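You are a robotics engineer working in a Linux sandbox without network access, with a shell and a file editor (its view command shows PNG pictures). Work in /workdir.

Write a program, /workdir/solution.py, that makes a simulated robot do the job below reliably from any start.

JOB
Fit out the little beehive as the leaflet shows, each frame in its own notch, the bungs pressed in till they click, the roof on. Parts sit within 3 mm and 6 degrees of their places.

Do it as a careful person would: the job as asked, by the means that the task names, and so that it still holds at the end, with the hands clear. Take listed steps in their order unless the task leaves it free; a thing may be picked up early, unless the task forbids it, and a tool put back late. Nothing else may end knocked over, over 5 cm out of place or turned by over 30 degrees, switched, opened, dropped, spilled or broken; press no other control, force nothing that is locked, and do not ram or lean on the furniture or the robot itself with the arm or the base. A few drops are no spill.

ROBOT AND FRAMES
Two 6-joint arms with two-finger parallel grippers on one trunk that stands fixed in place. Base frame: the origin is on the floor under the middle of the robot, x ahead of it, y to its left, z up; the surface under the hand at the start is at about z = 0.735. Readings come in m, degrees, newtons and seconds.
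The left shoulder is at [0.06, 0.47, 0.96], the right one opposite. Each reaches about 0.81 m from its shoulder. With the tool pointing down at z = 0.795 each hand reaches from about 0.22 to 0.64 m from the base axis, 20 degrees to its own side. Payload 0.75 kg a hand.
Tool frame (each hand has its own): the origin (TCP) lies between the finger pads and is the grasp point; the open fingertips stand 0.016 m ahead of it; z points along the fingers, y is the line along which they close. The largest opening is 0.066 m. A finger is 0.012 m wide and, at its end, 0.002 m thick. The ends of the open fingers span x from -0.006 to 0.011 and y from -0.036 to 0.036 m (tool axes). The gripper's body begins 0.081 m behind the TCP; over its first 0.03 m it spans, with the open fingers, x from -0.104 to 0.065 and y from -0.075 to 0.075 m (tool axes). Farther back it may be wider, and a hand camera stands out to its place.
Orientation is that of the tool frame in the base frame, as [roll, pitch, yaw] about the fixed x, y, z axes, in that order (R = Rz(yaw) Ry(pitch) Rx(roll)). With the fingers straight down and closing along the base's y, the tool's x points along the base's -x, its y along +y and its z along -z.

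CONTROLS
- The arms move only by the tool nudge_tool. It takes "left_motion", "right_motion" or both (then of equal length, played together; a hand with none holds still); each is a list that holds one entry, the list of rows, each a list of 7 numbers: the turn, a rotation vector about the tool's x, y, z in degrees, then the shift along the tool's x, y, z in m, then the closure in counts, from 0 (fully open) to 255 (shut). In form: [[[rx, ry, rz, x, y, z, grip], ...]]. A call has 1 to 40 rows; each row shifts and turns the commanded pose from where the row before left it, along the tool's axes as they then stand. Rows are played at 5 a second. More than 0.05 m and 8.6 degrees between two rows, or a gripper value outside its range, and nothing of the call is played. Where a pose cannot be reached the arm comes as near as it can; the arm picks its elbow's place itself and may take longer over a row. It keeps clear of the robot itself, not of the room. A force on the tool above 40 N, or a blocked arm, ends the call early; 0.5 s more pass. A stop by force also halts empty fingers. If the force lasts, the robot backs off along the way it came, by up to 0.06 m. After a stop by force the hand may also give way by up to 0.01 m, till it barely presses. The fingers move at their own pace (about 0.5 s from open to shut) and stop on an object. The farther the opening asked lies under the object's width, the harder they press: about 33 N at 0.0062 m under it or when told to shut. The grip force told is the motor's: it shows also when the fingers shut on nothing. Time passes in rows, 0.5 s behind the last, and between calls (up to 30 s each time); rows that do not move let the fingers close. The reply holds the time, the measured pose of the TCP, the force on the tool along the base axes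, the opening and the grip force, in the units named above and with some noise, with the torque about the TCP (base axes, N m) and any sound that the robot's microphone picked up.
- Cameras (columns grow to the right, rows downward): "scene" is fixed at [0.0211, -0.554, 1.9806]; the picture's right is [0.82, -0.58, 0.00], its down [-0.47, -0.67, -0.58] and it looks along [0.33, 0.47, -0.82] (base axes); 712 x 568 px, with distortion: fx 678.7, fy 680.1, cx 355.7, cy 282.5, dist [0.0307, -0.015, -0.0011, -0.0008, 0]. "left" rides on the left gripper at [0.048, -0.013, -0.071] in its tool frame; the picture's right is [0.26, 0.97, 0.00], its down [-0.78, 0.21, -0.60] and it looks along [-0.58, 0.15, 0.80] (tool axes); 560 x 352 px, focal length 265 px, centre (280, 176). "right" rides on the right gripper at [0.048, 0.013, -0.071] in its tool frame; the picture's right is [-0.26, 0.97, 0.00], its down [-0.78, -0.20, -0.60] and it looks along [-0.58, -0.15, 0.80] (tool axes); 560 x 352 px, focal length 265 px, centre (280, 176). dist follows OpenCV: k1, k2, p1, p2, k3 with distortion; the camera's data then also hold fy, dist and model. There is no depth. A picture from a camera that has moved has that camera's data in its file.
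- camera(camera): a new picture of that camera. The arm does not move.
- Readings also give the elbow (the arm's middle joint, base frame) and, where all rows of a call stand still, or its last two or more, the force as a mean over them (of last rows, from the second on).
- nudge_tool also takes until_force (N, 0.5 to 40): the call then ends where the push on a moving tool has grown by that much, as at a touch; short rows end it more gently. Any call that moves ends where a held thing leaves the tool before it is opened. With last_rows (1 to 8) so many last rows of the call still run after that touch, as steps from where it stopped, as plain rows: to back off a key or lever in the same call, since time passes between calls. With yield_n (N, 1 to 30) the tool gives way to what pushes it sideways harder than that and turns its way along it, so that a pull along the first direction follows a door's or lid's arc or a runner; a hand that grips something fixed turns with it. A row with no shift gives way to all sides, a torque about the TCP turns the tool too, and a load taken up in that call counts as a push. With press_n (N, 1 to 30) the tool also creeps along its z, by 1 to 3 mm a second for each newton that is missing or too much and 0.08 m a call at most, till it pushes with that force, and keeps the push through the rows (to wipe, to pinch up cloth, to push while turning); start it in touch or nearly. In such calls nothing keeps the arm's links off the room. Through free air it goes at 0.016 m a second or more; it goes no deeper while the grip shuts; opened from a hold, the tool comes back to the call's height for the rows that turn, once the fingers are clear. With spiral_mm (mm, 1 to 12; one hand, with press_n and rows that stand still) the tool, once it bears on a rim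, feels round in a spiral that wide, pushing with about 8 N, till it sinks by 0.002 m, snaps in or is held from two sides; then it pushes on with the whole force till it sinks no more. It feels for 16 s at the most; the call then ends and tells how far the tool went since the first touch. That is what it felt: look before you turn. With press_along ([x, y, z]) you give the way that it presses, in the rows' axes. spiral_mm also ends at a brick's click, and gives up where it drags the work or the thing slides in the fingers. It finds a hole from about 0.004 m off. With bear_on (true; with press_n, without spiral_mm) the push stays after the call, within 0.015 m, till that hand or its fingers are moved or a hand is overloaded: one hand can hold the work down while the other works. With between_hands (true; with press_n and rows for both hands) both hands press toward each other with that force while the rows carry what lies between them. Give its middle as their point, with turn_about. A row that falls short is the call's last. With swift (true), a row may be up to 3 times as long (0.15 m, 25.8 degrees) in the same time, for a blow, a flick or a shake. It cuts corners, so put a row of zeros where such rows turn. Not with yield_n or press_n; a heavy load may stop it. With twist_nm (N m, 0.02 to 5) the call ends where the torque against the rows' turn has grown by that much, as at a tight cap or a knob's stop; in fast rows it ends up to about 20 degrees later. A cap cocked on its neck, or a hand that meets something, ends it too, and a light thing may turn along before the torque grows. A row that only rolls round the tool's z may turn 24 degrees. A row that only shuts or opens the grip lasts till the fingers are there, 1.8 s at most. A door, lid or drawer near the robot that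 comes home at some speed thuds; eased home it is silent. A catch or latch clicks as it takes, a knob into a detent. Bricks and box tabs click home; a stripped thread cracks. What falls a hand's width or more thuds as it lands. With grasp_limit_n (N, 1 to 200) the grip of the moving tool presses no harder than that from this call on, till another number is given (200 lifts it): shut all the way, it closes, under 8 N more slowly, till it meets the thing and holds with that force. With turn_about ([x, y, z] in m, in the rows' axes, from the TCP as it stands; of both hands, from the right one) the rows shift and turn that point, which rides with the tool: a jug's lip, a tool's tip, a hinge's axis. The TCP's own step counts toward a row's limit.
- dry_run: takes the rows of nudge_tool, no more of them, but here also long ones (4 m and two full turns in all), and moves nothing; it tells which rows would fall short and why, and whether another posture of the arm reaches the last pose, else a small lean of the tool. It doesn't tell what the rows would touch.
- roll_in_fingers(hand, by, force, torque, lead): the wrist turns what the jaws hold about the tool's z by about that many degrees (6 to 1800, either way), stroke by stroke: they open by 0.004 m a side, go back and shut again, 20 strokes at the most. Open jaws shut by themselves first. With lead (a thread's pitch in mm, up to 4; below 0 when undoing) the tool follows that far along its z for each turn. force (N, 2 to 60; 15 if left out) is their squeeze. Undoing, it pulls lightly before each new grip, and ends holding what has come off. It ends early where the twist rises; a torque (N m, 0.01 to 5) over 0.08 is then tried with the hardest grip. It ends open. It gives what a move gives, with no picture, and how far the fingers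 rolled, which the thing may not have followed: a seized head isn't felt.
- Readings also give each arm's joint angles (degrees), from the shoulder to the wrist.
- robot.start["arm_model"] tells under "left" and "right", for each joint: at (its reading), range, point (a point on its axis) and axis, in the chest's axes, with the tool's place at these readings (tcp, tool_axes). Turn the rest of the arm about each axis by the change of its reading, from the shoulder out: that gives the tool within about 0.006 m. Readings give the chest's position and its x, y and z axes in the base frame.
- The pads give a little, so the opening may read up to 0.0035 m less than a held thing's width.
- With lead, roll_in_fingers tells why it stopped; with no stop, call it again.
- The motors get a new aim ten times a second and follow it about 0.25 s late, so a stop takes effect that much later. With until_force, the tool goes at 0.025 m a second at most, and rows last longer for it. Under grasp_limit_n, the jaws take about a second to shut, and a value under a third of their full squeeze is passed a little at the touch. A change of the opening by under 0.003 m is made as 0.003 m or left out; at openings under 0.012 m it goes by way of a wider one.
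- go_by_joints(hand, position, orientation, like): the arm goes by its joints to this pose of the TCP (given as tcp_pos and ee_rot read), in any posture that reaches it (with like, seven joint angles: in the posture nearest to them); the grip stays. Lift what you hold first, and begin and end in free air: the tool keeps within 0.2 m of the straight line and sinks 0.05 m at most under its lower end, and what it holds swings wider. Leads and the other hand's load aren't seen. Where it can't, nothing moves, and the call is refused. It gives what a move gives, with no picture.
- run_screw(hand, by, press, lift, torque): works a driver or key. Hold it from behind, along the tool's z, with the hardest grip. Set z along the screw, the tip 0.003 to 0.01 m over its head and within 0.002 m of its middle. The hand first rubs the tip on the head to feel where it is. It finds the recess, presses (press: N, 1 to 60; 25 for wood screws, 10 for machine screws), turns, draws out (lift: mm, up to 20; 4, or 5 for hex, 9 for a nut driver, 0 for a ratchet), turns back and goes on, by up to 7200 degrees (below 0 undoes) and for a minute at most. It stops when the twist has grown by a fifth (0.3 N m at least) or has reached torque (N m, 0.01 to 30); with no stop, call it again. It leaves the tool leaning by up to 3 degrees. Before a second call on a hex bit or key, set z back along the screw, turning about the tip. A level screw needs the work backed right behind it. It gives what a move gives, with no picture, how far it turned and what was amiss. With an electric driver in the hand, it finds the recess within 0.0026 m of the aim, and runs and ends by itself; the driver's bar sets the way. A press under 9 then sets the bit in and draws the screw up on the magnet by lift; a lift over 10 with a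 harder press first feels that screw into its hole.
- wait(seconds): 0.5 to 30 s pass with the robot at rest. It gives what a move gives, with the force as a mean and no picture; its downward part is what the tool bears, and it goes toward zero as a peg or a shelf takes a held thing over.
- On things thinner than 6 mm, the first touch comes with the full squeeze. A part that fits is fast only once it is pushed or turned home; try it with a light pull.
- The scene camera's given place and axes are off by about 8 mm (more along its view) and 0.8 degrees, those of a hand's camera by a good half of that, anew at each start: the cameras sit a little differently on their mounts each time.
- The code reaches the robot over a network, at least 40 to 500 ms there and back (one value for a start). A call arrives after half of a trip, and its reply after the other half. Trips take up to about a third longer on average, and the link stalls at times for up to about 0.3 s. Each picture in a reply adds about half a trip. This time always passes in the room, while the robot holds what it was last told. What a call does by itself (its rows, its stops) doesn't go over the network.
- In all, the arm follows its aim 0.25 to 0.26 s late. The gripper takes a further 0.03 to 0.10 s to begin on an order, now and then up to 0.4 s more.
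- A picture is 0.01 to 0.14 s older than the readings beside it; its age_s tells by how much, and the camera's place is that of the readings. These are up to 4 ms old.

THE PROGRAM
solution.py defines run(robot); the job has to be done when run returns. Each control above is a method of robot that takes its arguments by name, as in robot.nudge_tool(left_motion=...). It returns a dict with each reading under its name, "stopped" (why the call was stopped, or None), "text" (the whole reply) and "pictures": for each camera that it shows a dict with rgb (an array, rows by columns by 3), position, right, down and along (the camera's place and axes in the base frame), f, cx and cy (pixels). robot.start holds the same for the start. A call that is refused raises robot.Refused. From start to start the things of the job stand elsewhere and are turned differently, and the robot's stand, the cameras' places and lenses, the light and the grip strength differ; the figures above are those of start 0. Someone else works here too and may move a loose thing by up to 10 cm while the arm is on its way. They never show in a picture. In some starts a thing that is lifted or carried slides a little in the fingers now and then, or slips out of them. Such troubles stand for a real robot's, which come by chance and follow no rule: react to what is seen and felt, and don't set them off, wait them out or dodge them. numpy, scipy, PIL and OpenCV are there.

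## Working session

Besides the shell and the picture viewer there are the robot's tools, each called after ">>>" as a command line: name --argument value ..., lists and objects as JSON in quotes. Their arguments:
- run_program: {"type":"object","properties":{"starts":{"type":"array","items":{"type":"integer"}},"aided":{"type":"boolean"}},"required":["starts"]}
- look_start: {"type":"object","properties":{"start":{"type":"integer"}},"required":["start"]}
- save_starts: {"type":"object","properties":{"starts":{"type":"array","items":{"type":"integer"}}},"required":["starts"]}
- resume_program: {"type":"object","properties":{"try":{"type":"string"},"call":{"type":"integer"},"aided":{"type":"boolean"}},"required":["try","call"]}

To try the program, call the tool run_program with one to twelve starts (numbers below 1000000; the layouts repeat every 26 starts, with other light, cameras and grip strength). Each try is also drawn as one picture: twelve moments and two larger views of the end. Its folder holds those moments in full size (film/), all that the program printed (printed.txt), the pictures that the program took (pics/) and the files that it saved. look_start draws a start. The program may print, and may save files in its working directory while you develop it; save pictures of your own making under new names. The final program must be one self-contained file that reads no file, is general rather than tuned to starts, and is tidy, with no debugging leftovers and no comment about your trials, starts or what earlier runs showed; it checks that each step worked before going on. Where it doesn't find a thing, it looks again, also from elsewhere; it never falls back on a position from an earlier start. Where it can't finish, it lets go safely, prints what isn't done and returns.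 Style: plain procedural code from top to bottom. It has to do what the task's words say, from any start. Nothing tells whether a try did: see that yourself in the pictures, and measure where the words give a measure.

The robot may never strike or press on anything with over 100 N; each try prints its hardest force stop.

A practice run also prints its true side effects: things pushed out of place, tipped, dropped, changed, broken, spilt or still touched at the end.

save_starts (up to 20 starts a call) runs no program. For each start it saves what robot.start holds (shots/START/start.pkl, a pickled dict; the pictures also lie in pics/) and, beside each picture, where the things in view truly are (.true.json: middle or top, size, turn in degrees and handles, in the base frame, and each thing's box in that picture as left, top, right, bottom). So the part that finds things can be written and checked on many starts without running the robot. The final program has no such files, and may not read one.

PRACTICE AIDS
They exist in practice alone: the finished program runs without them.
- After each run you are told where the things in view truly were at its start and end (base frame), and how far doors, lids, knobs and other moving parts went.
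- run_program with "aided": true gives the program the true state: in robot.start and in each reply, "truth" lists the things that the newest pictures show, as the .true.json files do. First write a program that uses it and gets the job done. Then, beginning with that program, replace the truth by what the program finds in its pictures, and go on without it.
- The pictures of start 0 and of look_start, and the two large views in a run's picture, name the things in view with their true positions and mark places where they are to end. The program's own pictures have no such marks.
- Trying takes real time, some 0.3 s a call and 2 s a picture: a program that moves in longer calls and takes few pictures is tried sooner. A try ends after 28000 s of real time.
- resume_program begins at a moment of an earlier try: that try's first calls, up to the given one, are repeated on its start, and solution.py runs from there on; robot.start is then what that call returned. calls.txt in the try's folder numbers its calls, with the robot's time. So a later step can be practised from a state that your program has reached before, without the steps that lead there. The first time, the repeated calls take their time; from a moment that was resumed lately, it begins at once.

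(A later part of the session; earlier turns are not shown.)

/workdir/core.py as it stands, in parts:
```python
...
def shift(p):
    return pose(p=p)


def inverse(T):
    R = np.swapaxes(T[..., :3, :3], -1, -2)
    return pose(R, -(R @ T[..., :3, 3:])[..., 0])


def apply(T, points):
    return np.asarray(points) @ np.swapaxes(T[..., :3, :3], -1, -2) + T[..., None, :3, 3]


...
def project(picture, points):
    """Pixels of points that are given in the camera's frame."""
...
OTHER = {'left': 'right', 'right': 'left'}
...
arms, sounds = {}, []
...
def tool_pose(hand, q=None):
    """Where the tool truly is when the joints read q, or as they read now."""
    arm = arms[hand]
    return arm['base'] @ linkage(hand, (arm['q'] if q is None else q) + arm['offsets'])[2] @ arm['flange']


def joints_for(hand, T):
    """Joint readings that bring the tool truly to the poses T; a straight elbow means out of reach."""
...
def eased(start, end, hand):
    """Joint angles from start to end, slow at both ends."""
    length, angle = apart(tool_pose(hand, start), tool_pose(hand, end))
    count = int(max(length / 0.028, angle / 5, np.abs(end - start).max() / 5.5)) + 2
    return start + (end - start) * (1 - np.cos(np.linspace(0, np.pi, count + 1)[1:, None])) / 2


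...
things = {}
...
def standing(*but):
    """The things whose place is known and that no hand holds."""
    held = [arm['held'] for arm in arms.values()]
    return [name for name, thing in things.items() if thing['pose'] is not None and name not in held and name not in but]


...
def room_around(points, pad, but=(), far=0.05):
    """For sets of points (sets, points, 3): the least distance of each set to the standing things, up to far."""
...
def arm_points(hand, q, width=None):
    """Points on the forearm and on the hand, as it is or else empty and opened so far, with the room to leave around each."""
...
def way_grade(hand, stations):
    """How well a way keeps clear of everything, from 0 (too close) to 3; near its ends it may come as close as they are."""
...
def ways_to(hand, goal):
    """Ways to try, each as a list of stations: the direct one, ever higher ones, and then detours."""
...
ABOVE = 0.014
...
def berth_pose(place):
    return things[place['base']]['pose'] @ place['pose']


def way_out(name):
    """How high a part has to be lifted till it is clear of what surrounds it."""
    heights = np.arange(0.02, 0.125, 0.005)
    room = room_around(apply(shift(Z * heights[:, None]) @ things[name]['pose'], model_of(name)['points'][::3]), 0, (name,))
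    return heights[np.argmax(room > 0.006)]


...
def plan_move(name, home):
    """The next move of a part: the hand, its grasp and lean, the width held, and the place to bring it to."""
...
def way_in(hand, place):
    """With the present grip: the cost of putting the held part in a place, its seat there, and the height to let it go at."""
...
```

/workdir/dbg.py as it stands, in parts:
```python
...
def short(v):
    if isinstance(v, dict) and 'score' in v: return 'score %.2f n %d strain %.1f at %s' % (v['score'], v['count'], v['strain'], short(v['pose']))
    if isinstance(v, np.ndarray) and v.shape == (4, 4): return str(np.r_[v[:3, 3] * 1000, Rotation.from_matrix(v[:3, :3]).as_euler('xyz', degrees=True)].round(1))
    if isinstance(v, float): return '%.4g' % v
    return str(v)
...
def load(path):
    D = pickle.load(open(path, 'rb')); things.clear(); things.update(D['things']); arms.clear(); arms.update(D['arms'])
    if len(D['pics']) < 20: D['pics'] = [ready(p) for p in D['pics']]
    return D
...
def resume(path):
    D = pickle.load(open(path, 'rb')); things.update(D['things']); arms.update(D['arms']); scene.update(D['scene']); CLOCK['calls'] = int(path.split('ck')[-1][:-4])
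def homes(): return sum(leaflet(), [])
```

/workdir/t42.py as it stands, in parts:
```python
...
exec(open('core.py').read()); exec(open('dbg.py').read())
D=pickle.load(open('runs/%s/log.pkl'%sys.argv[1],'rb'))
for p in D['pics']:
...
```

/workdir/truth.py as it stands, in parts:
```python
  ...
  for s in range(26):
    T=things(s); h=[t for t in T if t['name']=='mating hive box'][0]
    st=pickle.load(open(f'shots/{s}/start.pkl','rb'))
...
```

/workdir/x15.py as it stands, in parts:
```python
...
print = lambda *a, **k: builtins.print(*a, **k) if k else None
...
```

```bash
cd /workdir && for a in "11 908" "5 957" "3 914" "17 1207" "7 1070"; do set -- $a; echo "== $1"; sed -n "/^\[$2 .*DROP/,\$p" runs/045_start$1/notes.txt | grep -v "   lower\|was not found\|CHECKP\| hive 2\|way grade" | head -14 | cut -c1-170; done
```

```text
== 11
[908 2054s] DROP first bung 0.5991 [ 544.4 -100.7  948.7    1.6    0.7   51.8]
[911 2058s] TROUBLE the right arm was stopped on its way
[916 2070s] spot first bung 2  NOT FOUND
[921 2084s] spot first bung 4  NOT FOUND
[921 2084s] spot first bung 4 ODD NOT FOUND
[933 2144s] spot first bung 8  score 0.55 n 128 strain 0.2 at [483.8 -27.9 778.3  -3.3  88.4 174.1]
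[933 2144s] LOOKED first bung True truth ([0.295, -0.408, 0.746], 128.0, 0) ([0.59, -0.067, 0.878], -111.0, 180)
[935 2159s] confirm first bung score 0.42 n 54 strain 0.2 at [483.6 -27.5 778.4  -8.1  88.1 169.1]
[941 2192s] spot first bung 2  NOT FOUND
[950 2233s] spot first bung 4  NOT FOUND
[950 2233s] spot first bung 4 ODD NOT FOUND
[964 2297s] spot first bung 8  NOT FOUND
[964 2297s] spot first bung 8 ODD NOT FOUND
[986 2381s] spot first bung 16  NOT FOUND
== 5
[957 1935s] DROP second bung 0.9177 [540.1 -65.4 917.1  -0.   -0.1  74.9]
[960 1939s] TROUBLE the right arm was stopped on its way
[965 1951s] spot second bung 2  NOT FOUND
[970 1970s] spot second bung 4  NOT FOUND
[970 1970s] spot second bung 4 ODD NOT FOUND
[983 2036s] spot second bung 8  NOT FOUND
[983 2036s] spot second bung 8 ODD score 0.56 n 103 strain 0.4 at [478.7 -27.4 786.3  86.4  -0.  -94. ]
[983 2036s] LOOKED second bung True truth ([0.59, -0.026, 0.878], 5.0, 180) ([0.556, 0.083, 0.871], 14.0, 0)
[985 2057s] confirm second bung score 0.25 n 57 strain 0.1 at [478.7 -27.3 786.6  85.6  -0.  -93.6]
[992 2094s] spot second bung 2  NOT FOUND
[996 2104s] spot second bung 4  NOT FOUND
[996 2104s] spot second bung 4 ODD NOT FOUND
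[1011 2182s] spot second bung 8  NOT FOUND
[1011 2182s] spot second bung 8 ODD NOT FOUND
== 3
[914 1937s] DROP first bung 0.6315 [ 531.3  -20.6 1006.     3.7    0.8   80.6]
[917 1941s] TROUBLE the right arm was stopped on its way
[926 1982s] spot first bung 2  NOT FOUND
[931 2002s] spot first bung 4  NOT FOUND
[931 2002s] spot first bung 4 ODD NOT FOUND
[944 2059s] spot first bung 8  NOT FOUND
[944 2059s] spot first bung 8 ODD NOT FOUND
[965 2142s] spot first bung 16  NOT FOUND
[965 2142s] LOOKED first bung False truth ([0.565, -0.132, 0.878], 142.0, 180) ([0.296, -0.459, 0.746], -33.0, 0)
[976 2172s] confirm second bung score 0.82 n 67 strain 0.0 at [ 291.5 -445.6  735.1   -0.7   -0.6    1.3]
[976 2172s] PLAN second bung right 2.843 (1, 0) [ 294.1 -455.1  757.4  179.5  -39.2  106.6] True
[978 2175s] before second bung score 0.68 n 102 strain 0.1 at [ 291.6 -445.8  734.7   -0.5   -0.3    1. ] [ 0.1 -0.1 -0.4  0.2  0.3 -0.3] opening 0.05
[985 2183s] closed 0.0261 0.028
[987 2184s] held second bung 1 score 0.77 n 77 [ 0.6 -0.   0.4  0.  -0.1  0. ] width 26.1 
== 17
[1207 3373s] DROP first bung 0.5616 [ 529.3 -182.7  906.9   -4.5   -7.8  -45.5]
[1210 3378s] TROUBLE the right arm was stopped on its way
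[1215 3397s] spot first bung 2  score 0.60 n 104 strain 0.1 at [ 471.6 -167.8  767.5   -0.9   88.4  -90.1]
[1215 3397s] LOOKED first bung True truth ([0.36, -0.104, 0.749], -105.0, 91) ([0.192, -0.155, 0.749], 152.0, 92)
[1215 3397s] PLAN first bung right 5.519 (1, 0) [ 472.  -193.9  773.5 -180.   -48.4   90.8] True
[1217 3404s] before first bung score 0.26 n 97 strain 0.1 at [ 471.8 -168.2  766.8   -2.5   87.5  -91.8] [ 0.7  0.2  0.4  0.1 -0.9 -0.1] opening 0.05
[1217 3404s] TROUBLE the first bung is no longer there
[1226 3451s] spot first bung 2  NOT FOUND
[1231 3474s] spot first bung 4  NOT FOUND
[1231 3474s] spot first bung 4 ODD NOT FOUND
[1242 3534s] spot first bung 8  NOT FOUND
[1242 3534s] spot first bung 8 ODD NOT FOUND
[1261 3618s] spot first bung 16  NOT FOUND
[1261 3618s] LOOKED first bung False truth ([0.36, -0.104, 0.749], -105.0, 91) ([0.192, -0.155, 0.749], 152.0, 92)
== 7
[1070 2230s] DROP second bung 0.3358 [ 447.6 -288.6  912.6    6.1    2.9   12.2]
[1073 2234s] TROUBLE the right arm was stopped on its way
[1078 2243s] spot second bung 2  score 0.63 n 101 strain 1.2 at [ 365.3 -245.1  734.8    2.8   -1.4   -0.1]
[1078 2243s] LOOKED second bung True truth ([0.556, -0.103, 0.871], -101.0, 1) ([0.369, -0.263, 0.748], -103.0, 51)
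[1078 2243s] PLAN second bung right 4.122 (1, 0) [ 374.9 -246.2  759.   176.4  -38.5 -177.8] True
[1081 2256s] before second bung score 0.30 n 106 strain 0.0 at [ 365.4 -245.   736.6    3.1   -1.2   -0.2] [ 0.1  0.1 -0.1  0.3  0.2 -0.1] opening 0.05
[1081 2256s] TROUBLE the second bung is no longer there
[1086 2268s] spot second bung 2  score 0.62 n 111 strain 1.7 at [ 373.7 -243.   742.1   40.2   -0.5  -76.1]
[1086 2268s] LOOKED second bung True truth ([0.556, -0.103, 0.871], -101.0, 1) ([0.369, -0.263, 0.748], -103.0, 51)
[1086 2268s] PLAN second bung right 4.367 (1, 0) [ 367.4 -241.5  765.  -169.8   -5.7 -155.6] True
[1088 2274s] before second bung score 0.42 n 119 strain 0.1 at [ 373.6 -243.1  742.1   40.2   -0.7  -76.7] [ 0.  -0.2  0.1 -0.  -0.5 -0.3] opening 0.05
[1088 2274s] TROUBLE the second bung is no longer there
[1093 2283s] spot second bung 2  score 0.57 n 110 strain 1.0 at [ 366.  -246.2  734.7   -0.8   -2.1   -0.7]
[1093 2283s] LOOKED second bung True truth ([0.556, -0.103, 0.871], -101.0, 1) ([0.369, -0.263, 0.748], -103.0, 51)
```

```bash
cd /workdir && cat > t82.py <<'E'
# crops of a truly placed thing in the search pictures: run name word call [n]
import sys
exec(open('core.py').read()); exec(open('dbg.py').read())
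rows=[]
for spec in sys.argv[2:]:
    run_,name,word,call,tilt=spec.split(':')
    D=pickle.load(open('runs/%s/log.pkl'%run_,'rb')); row=[]
    for p in D['pics']:
        if p['tag'] and p['tag'][0]==name and p['call']>int(call):
            for t in p['truth'] or []:
                if word in t['name'] and abs(t['tilt']-int(tilt))<6 and len(row)<6:
                    h=[u for u in p['truth'] if u['name']=='mating hive box']
                    if h: off=p['things']['hive']['pose'][:3,3]-[h[0]['centre'][0]+.0291,h[0]['centre'][1],.744]
                    l=apply(p['view'],[t['centre']+off]); u=project(p,l)[0]; r=float(sys.argv[1])*p['f']/l[0,2]
                    if not(0<u[0]<560 and 0<u[1]<352): continue
                    c=cv2.getRectSubPix(p['rgb'][...,::-1].copy(),(int(2*r),int(2*r)),tuple(map(float,u)))
                    c=cv2.resize(c[::-1,::-1],(210,210),interpolation=cv2.INTER_CUBIC); cv2.putText(c,str(p['call']),(2,12),0,.4,(255,0,255)); row.append(c)
    rows.append(np.hstack(row+[np.zeros((210,210,3),np.uint8)]*(6-len(row)))); del D
cv2.imwrite('v/m.png',np.vstack(rows))
E
ls -la runs/045*/log.pkl | awk '{print $5/1e6,$9}'; python3 t82.py 0.035 "045_start11:first bung:bung:908:180" "045_start5:second bung:bung:957:180" "045_start3:first bung:bung:914:180" "045_start7:second bung:bung:1070:51"
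```

```text
86.8377 runs/045_start0/log.pkl
40.8306 runs/045_start1/log.pkl
57.5326 runs/045_start11/log.pkl
65.0289 runs/045_start12/log.pkl
86.488 runs/045_start17/log.pkl
32.439 runs/045_start3/log.pkl
45.373 runs/045_start5/log.pkl
37.4658 runs/045_start7/log.pkl
```

View /workdir/v/m.png

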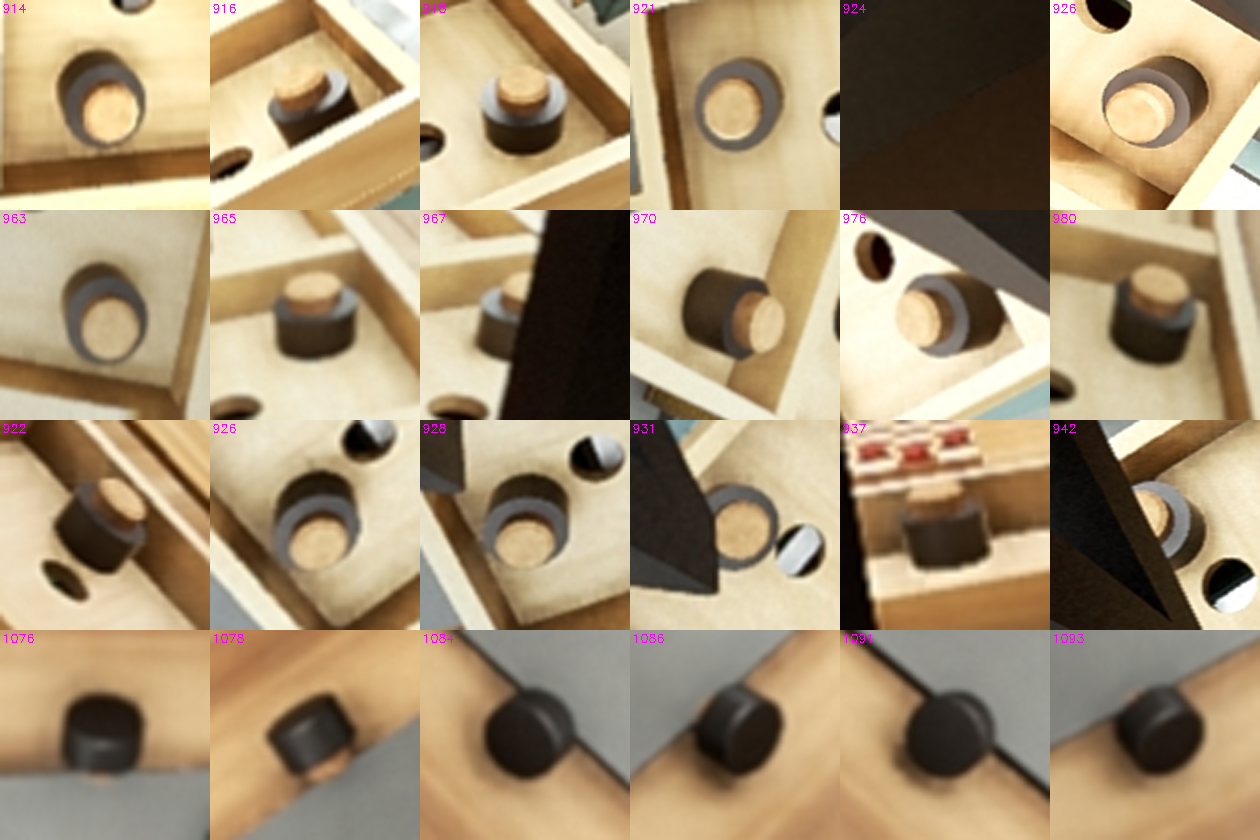

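```bash
cd /workdir && cat > t83.py <<'E'
# carry heights by grade
import sys,glob,re
exec(open('core.py').read()); exec(open('dbg.py').read())
def note(*a): pass
for d in sorted(sum((glob.glob('runs/'+a) for a in sys.argv[1:]),[])):
    cks=sorted(glob.glob(d+'/ck*.pkl'),key=lambda s:int(s.split('ck')[-1][:-4])); out=[]
    for ck,(name,kind,home) in zip(cks,homes()):
        if name in ('frame 4','frame 2'): continue
        things.clear(); resume(ck)
        if things[name]['pose'] is None: continue
        m=plan_move(name,home); hand=m['hand']; th=things[name]
        if not m['place']: continue
        arms[OTHER[hand]]['q']=np.array([-60,-25,112,0,90,0.]); arms[hand].update(held=name,grip=0,q=joints_for(hand,shift(way_out(name)*Z)@th['pose']@m['grasp']))
        th.update({'in tool':inverse(m['grasp']),'width':m['width']}); place=m['place']
        seat=way_in(hand,place)[1]; goal=joints_for(hand,shift((place['gates'][0]+ABOVE)*Z-place['lead']*berth_pose(place)[:3,0])@things[place['base']]['pose']@seat@m['grasp'])
        res=[]
        for st in itertools.islice(ways_to(hand,goal),25):
            q=np.vstack([eased(a,b,hand) for a,b in zip(st,st[1:])]); z=(tool_pose(hand,q)@th['in tool'])[:,2,3]
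            res.append((way_grade(hand,st),round(1000*(z.max()-.744))))
        f=lambda g:next((h for gg,h in res if gg>=g),'-')
        out.append('%s%s %s/%s/%s'%(name.replace(' ','')[:6],'' if place is home else '*',f(1),f(2),f(3)))
    print(d[9:],' | '.join(out),flush=True)
E
(python3 t83.py "043_start[47]*" 043_start8[235] > v/a.txt &  python3 t83.py "043_start9*" 043_start86 > v/b.txt; wait); cat v/a.txt v/b.txt; grep -h "way grade" runs/043*/notes.txt | awk '{print $5}' | sort | uniq -c
```

```text
start48 entran 204/-/- | landin 143/189/- | frame5 148/148/173 | frame3 131/171/171 | frame1 171/171/171 | queene 132/171/171 | feeder 171/221/221 | crownb 143/187/187 | firstb 293/183/183 | second 233/233/233 | roof 171/197/197
start79 entran* 111/-/- | landin* 111/161/- | frame5 171/171/221 | frame3 171/171/171 | frame1 171/171/171 | queene 132/171/171 | feeder 171/221/221 | crownb 167/-/- | firstb* 20/61/61 | second 233/233/233 | roof 381/-/-
start82 entran 204/204/- | landin 189/189/- | frame5 144/172/172 | frame3 131/171/171 | frame1 171/171/171 | queene 132/171/171 | feeder 171/221/221 | crownb 221/221/221 | firstb* 20/110/110 | second 234/234/234 | roof 170/197/197
start83 entran 204/204/- | landin 189/189/- | frame5 147/172/172 | frame3 131/171/171 | frame1 171/171/171 | queene 132/171/171 | feeder 171/221/- | crownb 152/179/179 | firstb* 20/60/60 | second 233/233/233 | roof 170/197/197
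start85 entran 54/101/161 | landin 189/189/- | frame5* 161/170/170 | frame3 144/173/173 | frame1 171/171/171 | queene 132/170/170 | feeder 171/221/221 | crownb 221/281/221 | firstb 182/232/232 | second 232/232/232 | roof -/-/-
start86 entran 204/-/- | landin 204/213/- | frame5 145/172/172 | frame3 131/171/171 | frame1 171/171/171 | queene 132/171/171 | feeder 171/221/221 | crownb 171/177/177 | firstb* 21/101/101 | second 233/233/233 | roof 171/197/197
start90 entran 204/-/- | landin 189/189/- | frame5 146/172/172 | frame3 131/171/171 | frame1 171/171/171 | queene 132/170/170 | feeder 171/221/221 | crownb 171/168/175 | firstb* 51/60/60 | second 233/233/233 | roof 171/197/197
start92 entran 54/101/161 | landin 189/-/- | frame5 171/171/221 | frame3 131/171/171 | frame1 171/171/171 | queene 132/171/171 | feeder 171/221/221 | crownb 221/221/221 | firstb* 11/51/51 | second 233/233/233 | roof 171/197/197
start93 entran 204/-/- | landin 300/303/- | frame5 133/171/171 | frame3 131/171/171 | frame1 171/171/171 | queene 132/171/171 | feeder 171/221/221 | crownb 149/-/- | firstb* 20/101/101 | second 233/233/233 | roof 197/240/247
start95 entran 204/-/- | landin 136/-/- | frame5 145/172/172 | frame3 131/171/171 | frame1 171/171/171 | queene 132/170/170 | feeder 171/221/221 | crownb 168/171/171 | firstb* 12/52/52 | second 363/363/363 | roof 170/197/197
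      1 0
     16 1
     27 2
```

```bash
cd /workdir && cat > t84.py <<'E'
import sys,glob,re
exec(open('core.py').read()); exec(open('dbg.py').read())
def note(*a): pass
for d,want in (('043_start85','roof'),('043_start79','roof'),('043_start95','second bung'),('043_start93','landing board'),('043_start90','entrance block')):
    cks=sorted(glob.glob('runs/'+d+'/ck*.pkl'),key=lambda s:int(s.split('ck')[-1][:-4])); out=[]
    for ck,(name,kind,home) in zip(cks,homes()):
        if name!=want: continue
        things.clear(); resume(ck)
        m=plan_move(name,home); hand=m['hand']; th=things[name]
        arms[OTHER[hand]]['q']=np.array([-60,-25,112,0,90,0.]); arms[hand].update(held=name,grip=0,q=joints_for(hand,shift(way_out(name)*Z)@th['pose']@m['grasp']))
        th.update({'in tool':inverse(m['grasp']),'width':m['width']}); place=m['place']
        seat=way_in(hand,place)[1]; goal=joints_for(hand,shift((place['gates'][0]+ABOVE)*Z-place['lead']*berth_pose(place)[:3,0])@things[place['base']]['pose']@seat@m['grasp'])
        print(d,name,short(th['pose']),arms[hand]['q'],goal)
        for k,st in enumerate(itertools.islice(ways_to(hand,goal),25)):
            if k not in (3,10,17): continue
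            q=np.vstack([st[0]]+[eased(a,b,hand) for a,b in zip(st,st[1:])]); T=tool_pose(hand,q)@th['in tool']
            pts=arm_points(hand,q); S=standing(); R=np.array([room_around(*pts,[o for o in S if o!=n]) for n in S])
            print(' ',k,way_grade(hand,st),'maxtilt %.0f'%np.degrees(np.arccos(T[:,2,2].min())),' '.join('%s%d@%d'%(S[r.argmin()][:2],r.min()*1000,t[2,3]*1000-744) for r,t in list(zip(R.T,T))[::2]))
E
python3 t84.py
```

```text
043_start85 roof [ 723.2 -366.   744.2   -0.     0.1  100.4] [  7.44  44.36  78.17   5.18  18.05 170.68] [ 29.38  50.7   38.35  37.48  72.25 110.53]
  3 0 maxtilt 6 le5@20 le5@50 le2@60 le-25@65 le-31@76 le-36@94 cr-2@118 cr-1@145 cr22@171 cr45@190 hi50@196 cr23@167
  10 0 maxtilt 6 le5@20 le5@51 le5@101 le2@110 le-14@116 le-10@128 le-6@146 cr20@170 cr44@197 hi50@222 hi50@240 hi50@246 hi50@216 cr22@165
  17 0 maxtilt 5 le5@20 le5@50 le2@62 le-21@78 le-16@109 le-2@154 hi50@209 hi50@266 hi50@317 hi50@355 hi50@374 hi50@373 hi50@343 hi50@290 hi50@227 cr32@176 cr13@156
043_start79 roof [ 676.8 -253.2  744.4    0.1    0.3   92.4] [  27.3    41.49   98.83 -131.52   24.41  -35.96] [ 34.52  57.77  36.24  53.06  57.21 106.14]
  3 0 maxtilt 91 bo19@20 le20@50 le21@60 le28@62 le37@67 bo35@71 ta15@76 ta-16@78 ta-47@77 ta-70@73 ta-75@67 ta-69@63 ta-71@66 ta-39@80 fr-7@103 hi-4@131 cr-4@160 cr27@182 hi50@195 cr43@187 cr13@156
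  10 0 maxtilt 94 bo19@20 le22@42 le22@87 le20@110 le25@111 le34@114 le46@118 hi50@123 bo36@127 bo7@129 ta-14@129 ta-18@126 ta-10@124 ta-14@127 hi-5@139 hi-4@159 cr-3@186 cr34@212 hi50@233 hi50@245 hi50@238 cr45@188 cr13@156
  17 0 maxtilt 99 bo19@20 le20@50 le21@61 le30@68 le41@82 hi50@101 bo49@123 bo34@143 bo14@159 bo12@170 bo39@179 hi21@193 hi-5@216 se12@250 hi50@289 hi50@328 hi50@358 hi50@374 hi50@372 hi50@336 hi50@273 hi50@206 cr19@162
043_start95 second bung [367.5 -96.8 749.4 137.4  88.6 -50.7] [ 69.56  39.86 105.57 -71.44  53.29 134.51] [ 30.71  43.18  61.37  37.33  50.5  120.26]
  3 0 maxtilt 91 bo15@25 bo41@55 st46@65 ho46@63 ho43@60 ho40@56 ho38@52 ho40@51 cr28@55 cr17@66 cr0@86 cr-3@111 cr7@137 cr27@161 cr40@177 cr41@182 cr29@153
  10 0 maxtilt 91 bo15@25 bo42@57 st49@107 st49@115 st49@113 st49@111 st49@107 st49@104 hi50@104 cr41@109 cr20@121 cr0@140 cr19@164 cr45@190 hi50@212 hi50@227 hi50@232 hi50@202 cr27@151
  17 3 maxtilt 91 bo15@25 bo41@55 st46@65 ho49@69 st49@76 st49@87 st49@100 hi50@117 cr34@141 cr26@173 hi50@212 hi50@255 hi50@297 hi50@332 hi50@355 hi50@362 hi50@343 hi50@290 hi50@222 cr35@165 cr18@142
043_start93 landing board [ 387.6 -418.2  742.9    8.7   -4.8   23.3] [-11.82  20.4  153.78 131.82  41.45  14.06] [ 66.63  53.34  63.69 -46.7   55.46 -91.81]
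  3 0 maxtilt 50 bo17@18 st23@39 st22@58 st28@59 st39@61 fi36@63 fi29@62 fe8@57 fe-4@46 fe-6@31 fe-7@16 qu-6@6 qu-5@5 bo0@14 hi14@31 en6@51 en13@68 en18@77 en18@68 hi13@38
  10 0 maxtilt 53 bo17@18 st24@30 st26@58 st24@87 st27@106 st29@109 st31@110 st45@113 st49@114 fe47@111 fe19@104 fe-1@93 fe-1@81 qu0@73 qu0@72 hi0@79 hi2@92 hi12@107 hi23@120 hi30@127 hi31@120 en17@70 hi13@38
  17 0 maxtilt 61 bo17@18 st23@39 st22@58 st30@61 st42@69 st49@81 fe36@93 fe8@102 fe-3@105 qu3@104 qu-2@103 qu19@111 hi18@131 hi37@162 hi50@197 hi50@229 hi50@251 hi50@258 hi50@234 st49@170 hi25@95 hi14@45
043_start90 entrance block [ 489.5 -398.4  742.6   13.4   -0.    -0.1] [-0.55 48.35 68.72 12.33 93.96 -4.65] [  57.9    54.21   49.19  -28.12   63.35 -110.55]
  3 0 maxtilt 20 bo14@18 bo42@48 hi50@58 hi50@57 ro44@55 ro36@52 ro27@50 ro18@47 ro9@45 ro3@45 fe1@46 fe-4@48 fe10@53 qu-3@58 hi-5@65 hi-4@71 hi-4@78 hi-2@84 hi2@89 hi9@92 hi12@93 hi12@63
  10 0 maxtilt 21 bo14@18 bo43@49 hi50@99 hi50@108 hi50@107 hi50@105 hi50@102 hi50@100 hi50@97 ro49@95 fe30@95 fe15@96 fe13@98 qu15@102 hi18@108 hi-1@114 hi2@121 hi10@128 hi16@134 hi22@139 hi25@142 hi26@143 hi14@113 hi12@62
  17 1 maxtilt 22 bo14@18 bo42@48 hi50@58 hi50@60 ro45@63 ro38@67 ro30@74 ro36@83 ro47@94 fe38@108 fe35@124 hi50@142 hi50@161 hi50@181 hi50@202 hi50@221 hi50@238 hi50@253 hi50@264 hi50@271 hi50@273 hi50@254 hi50@201 hi16@133 hi12@75 hi12@53
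```

```bash
cd /workdir && cat runs/0{34,37,40,41,43}*/printed.txt | grep "Trying" | sed -E 's/(frame [0-9]|queen excluder|feeder|(first|second) bung|entrance block|landing board|crown board|roof)/~/; s/(left|right) //' | sort | uniq -c; for a in "3 579" "5 512" "17 301" "1 578"; do set -- $a; echo "== $1"; sed -n "/^\[$2 .*DROP/,\$p" runs/045_start$1/notes.txt | grep -v "   lower\|CHECKP\| hive 2\|way grade\|LOOKED\|base score" | sed -n 3,14p | cut -c1-150; done
```

```text
     20 Trying again: neither hand can get at the ~.
      2 Trying again: the arm finds no free way.
      4 Trying again: the arm was held up.
     10 Trying again: the arm was stopped on its way.
     10 Trying again: the arm was stopped while lifting.
      1 Trying again: the fingers did not get down to the ~.
      1 Trying again: the hive is not seen where it was.
      4 Trying again: the hive is not where it was.
      2 Trying again: the ~ does not go into its place.
      2 Trying again: the ~ has slid in the fingers.
     10 Trying again: the ~ is no longer there.
      8 Trying again: the ~ is not seen in the fingers.
      1 Trying again: the ~ is not where it was.
     59 Trying again: the ~ was not found.
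== 3
[587 1208s] spot frame 1 2  score 0.78 n 537 strain 0.6 at [582.9 147.7 752.4  22.5  -0.4  -0. ]
[587 1208s] TROUBLE neither hand can get at the frame 1
[590 1222s] confirm frame 1 score 0.72 n 391 strain 0.9 at [583.2 148.4 753.   23.3  -0.4  -0. ]
[590 1222s] TROUBLE neither hand can get at the frame 1
[593 1234s] confirm frame 1 score 0.74 n 410 strain 0.2 at [583.2 148.5 752.6  23.5  -0.2   0. ]
[593 1234s] TROUBLE neither hand can get at the frame 1
[596 1245s] confirm frame 1 score 0.77 n 428 strain 0.2 at [583.1 148.2 752.2  23.5  -0.3   0.1]
[596 1245s] TROUBLE neither hand can get at the frame 1
[599 1254s] confirm frame 1 score 0.75 n 379 strain 0.1 at [583.1 148.2 752.   23.8  -0.2   0.1]
[599 1254s] TROUBLE neither hand can get at the frame 1
[602 1262s] confirm frame 1 score 0.77 n 318 strain 0.1 at [583.4 147.9 751.7  23.7  -0.3   0. ]
[602 1262s] TROUBLE neither hand can get at the frame 1
== 5
[520 1055s] spot frame 1 2  score 0.70 n 441 strain 5.0 at [575.3 163.6 744.7 -14.2   0.1 179.9]
[520 1055s] TROUBLE neither hand can get at the frame 1
[523 1068s] confirm frame 1 score 0.70 n 360 strain 0.3 at [ 575.1  164.   745.7  -14.1    0.1 -179.9]
[523 1068s] TROUBLE neither hand can get at the frame 1
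[526 1076s] confirm frame 1 score 0.71 n 303 strain 0.1 at [ 575.5  164.2  746.1  -14.1    0.2 -179.9]
[526 1076s] TROUBLE neither hand can get at the frame 1
[529 1085s] confirm frame 1 score 0.75 n 434 strain 0.4 at [ 575.6  163.8  745.9  -13.7    0.1 -179.7]
[529 1085s] TROUBLE neither hand can get at the frame 1
[532 1097s] confirm frame 1 score 0.72 n 322 strain 1.1 at [575.  163.2 745.1 -13.9  -0.1 179.7]
[532 1097s] TROUBLE neither hand can get at the frame 1
[535 1107s] confirm frame 1 score 0.76 n 77 strain 0.2 at [ 575.1  162.9  745.9  -13.7    0.1 -179.9]
[535 1107s] TROUBLE neither hand can get at the frame 1
== 17
[311 1023s] spot frame 4 2  NOT FOUND
[317 1064s] spot frame 4 4  NOT FOUND
[317 1064s] spot frame 4 4 ODD score 0.55 n 156 strain 0.3 at [563.  141.5 760.7   1.8 -16.   -0.6]
[317 1064s] TROUBLE neither hand can get at the frame 4
[321 1113s] confirm frame 4 score 0.11 n 338 strain 2.5 at [560.  136.5 761.5  -1.5 -13.9  -0.6]
[325 1123s] spot frame 4 2  NOT FOUND
[329 1143s] spot frame 4 4  NOT FOUND
[329 1143s] spot frame 4 4 ODD NOT FOUND
[340 1216s] spot frame 4 8  score 0.60 n 364 strain 0.3 at [623.1 359.2 743.   -3.   -0.3  -0.2]
[340 1216s] TROUBLE neither hand can get at the frame 4
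[345 1263s] confirm frame 4 score 0.45 n 277 strain 4.1 at [623.5 363.3 745.   -0.1  -0.3   0.1]
[349 1277s] spot frame 4 2  score 0.57 n 189 strain 0.2 at [619.  327.9 745.5   0.9  -0.6   0.2]
== 1
[590 1454s] spot queen excluder 2  score 0.55 n 218 strain 0.9 at [545.3  44.1 804.8 106.3  -2.8   0.1]
[590 1454s] MISS queen excluder [ -5.47  -3.44 -18.59] 106.3
[593 1474s] confirm queen excluder score 0.34 n 102 strain 0.1 at [545.1  43.9 804.2 106.   -2.7   0.1]
[599 1511s] spot queen excluder 2  score 0.59 n 162 strain 0.2 at [622.9 130.5 864.1  42.9  -1.2 -92. ]
[599 1511s] PLAN queen excluder left 7.318 (1, 0) [ 565.1  139.5  926.5 -120.7  -37.7 -136.8] True
[602 1534s] before queen excluder score 0.44 n 300 strain 9.6 at [628.3 133.2 863.5  43.5   0.  -90.3] [-2.9  3.5 -4.   0.7  2.   0.4] opening 0.032
[602 1534s] TROUBLE the queen excluder is no longer there
[607 1545s] spot queen excluder 2  NOT FOUND
[611 1561s] spot queen excluder 4  score 0.58 n 205 strain 0.7 at [ 559.7   78.7  805.6  110.1   -0.7 -179.6]
[613 1578s] confirm queen excluder score 0.29 n 108 strain 0.5 at [ 559.7   77.8  805.5  109.9   -0.4 -179.5]
[619 1609s] spot queen excluder 2  score 0.62 n 184 strain 3.1 at [546.3 151.7 799.9 101.9  -0.5   0.5]
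[619 1609s] TROUBLE neither hand can get at the queen excluder
```

```bash
cd /workdir && python3 t82.py 0.1 "045_start3:frame 1:honey:579:24" "045_start5:frame 1:honey:512:14" "045_start12:frame 4:foundation:361:27" "045_start12:queen excluder:excluder:623:31" "045_start0:frame 4:foundation:315:84" "045_start0:frame 3:brood:384:90"
```

```text
(no output)
```

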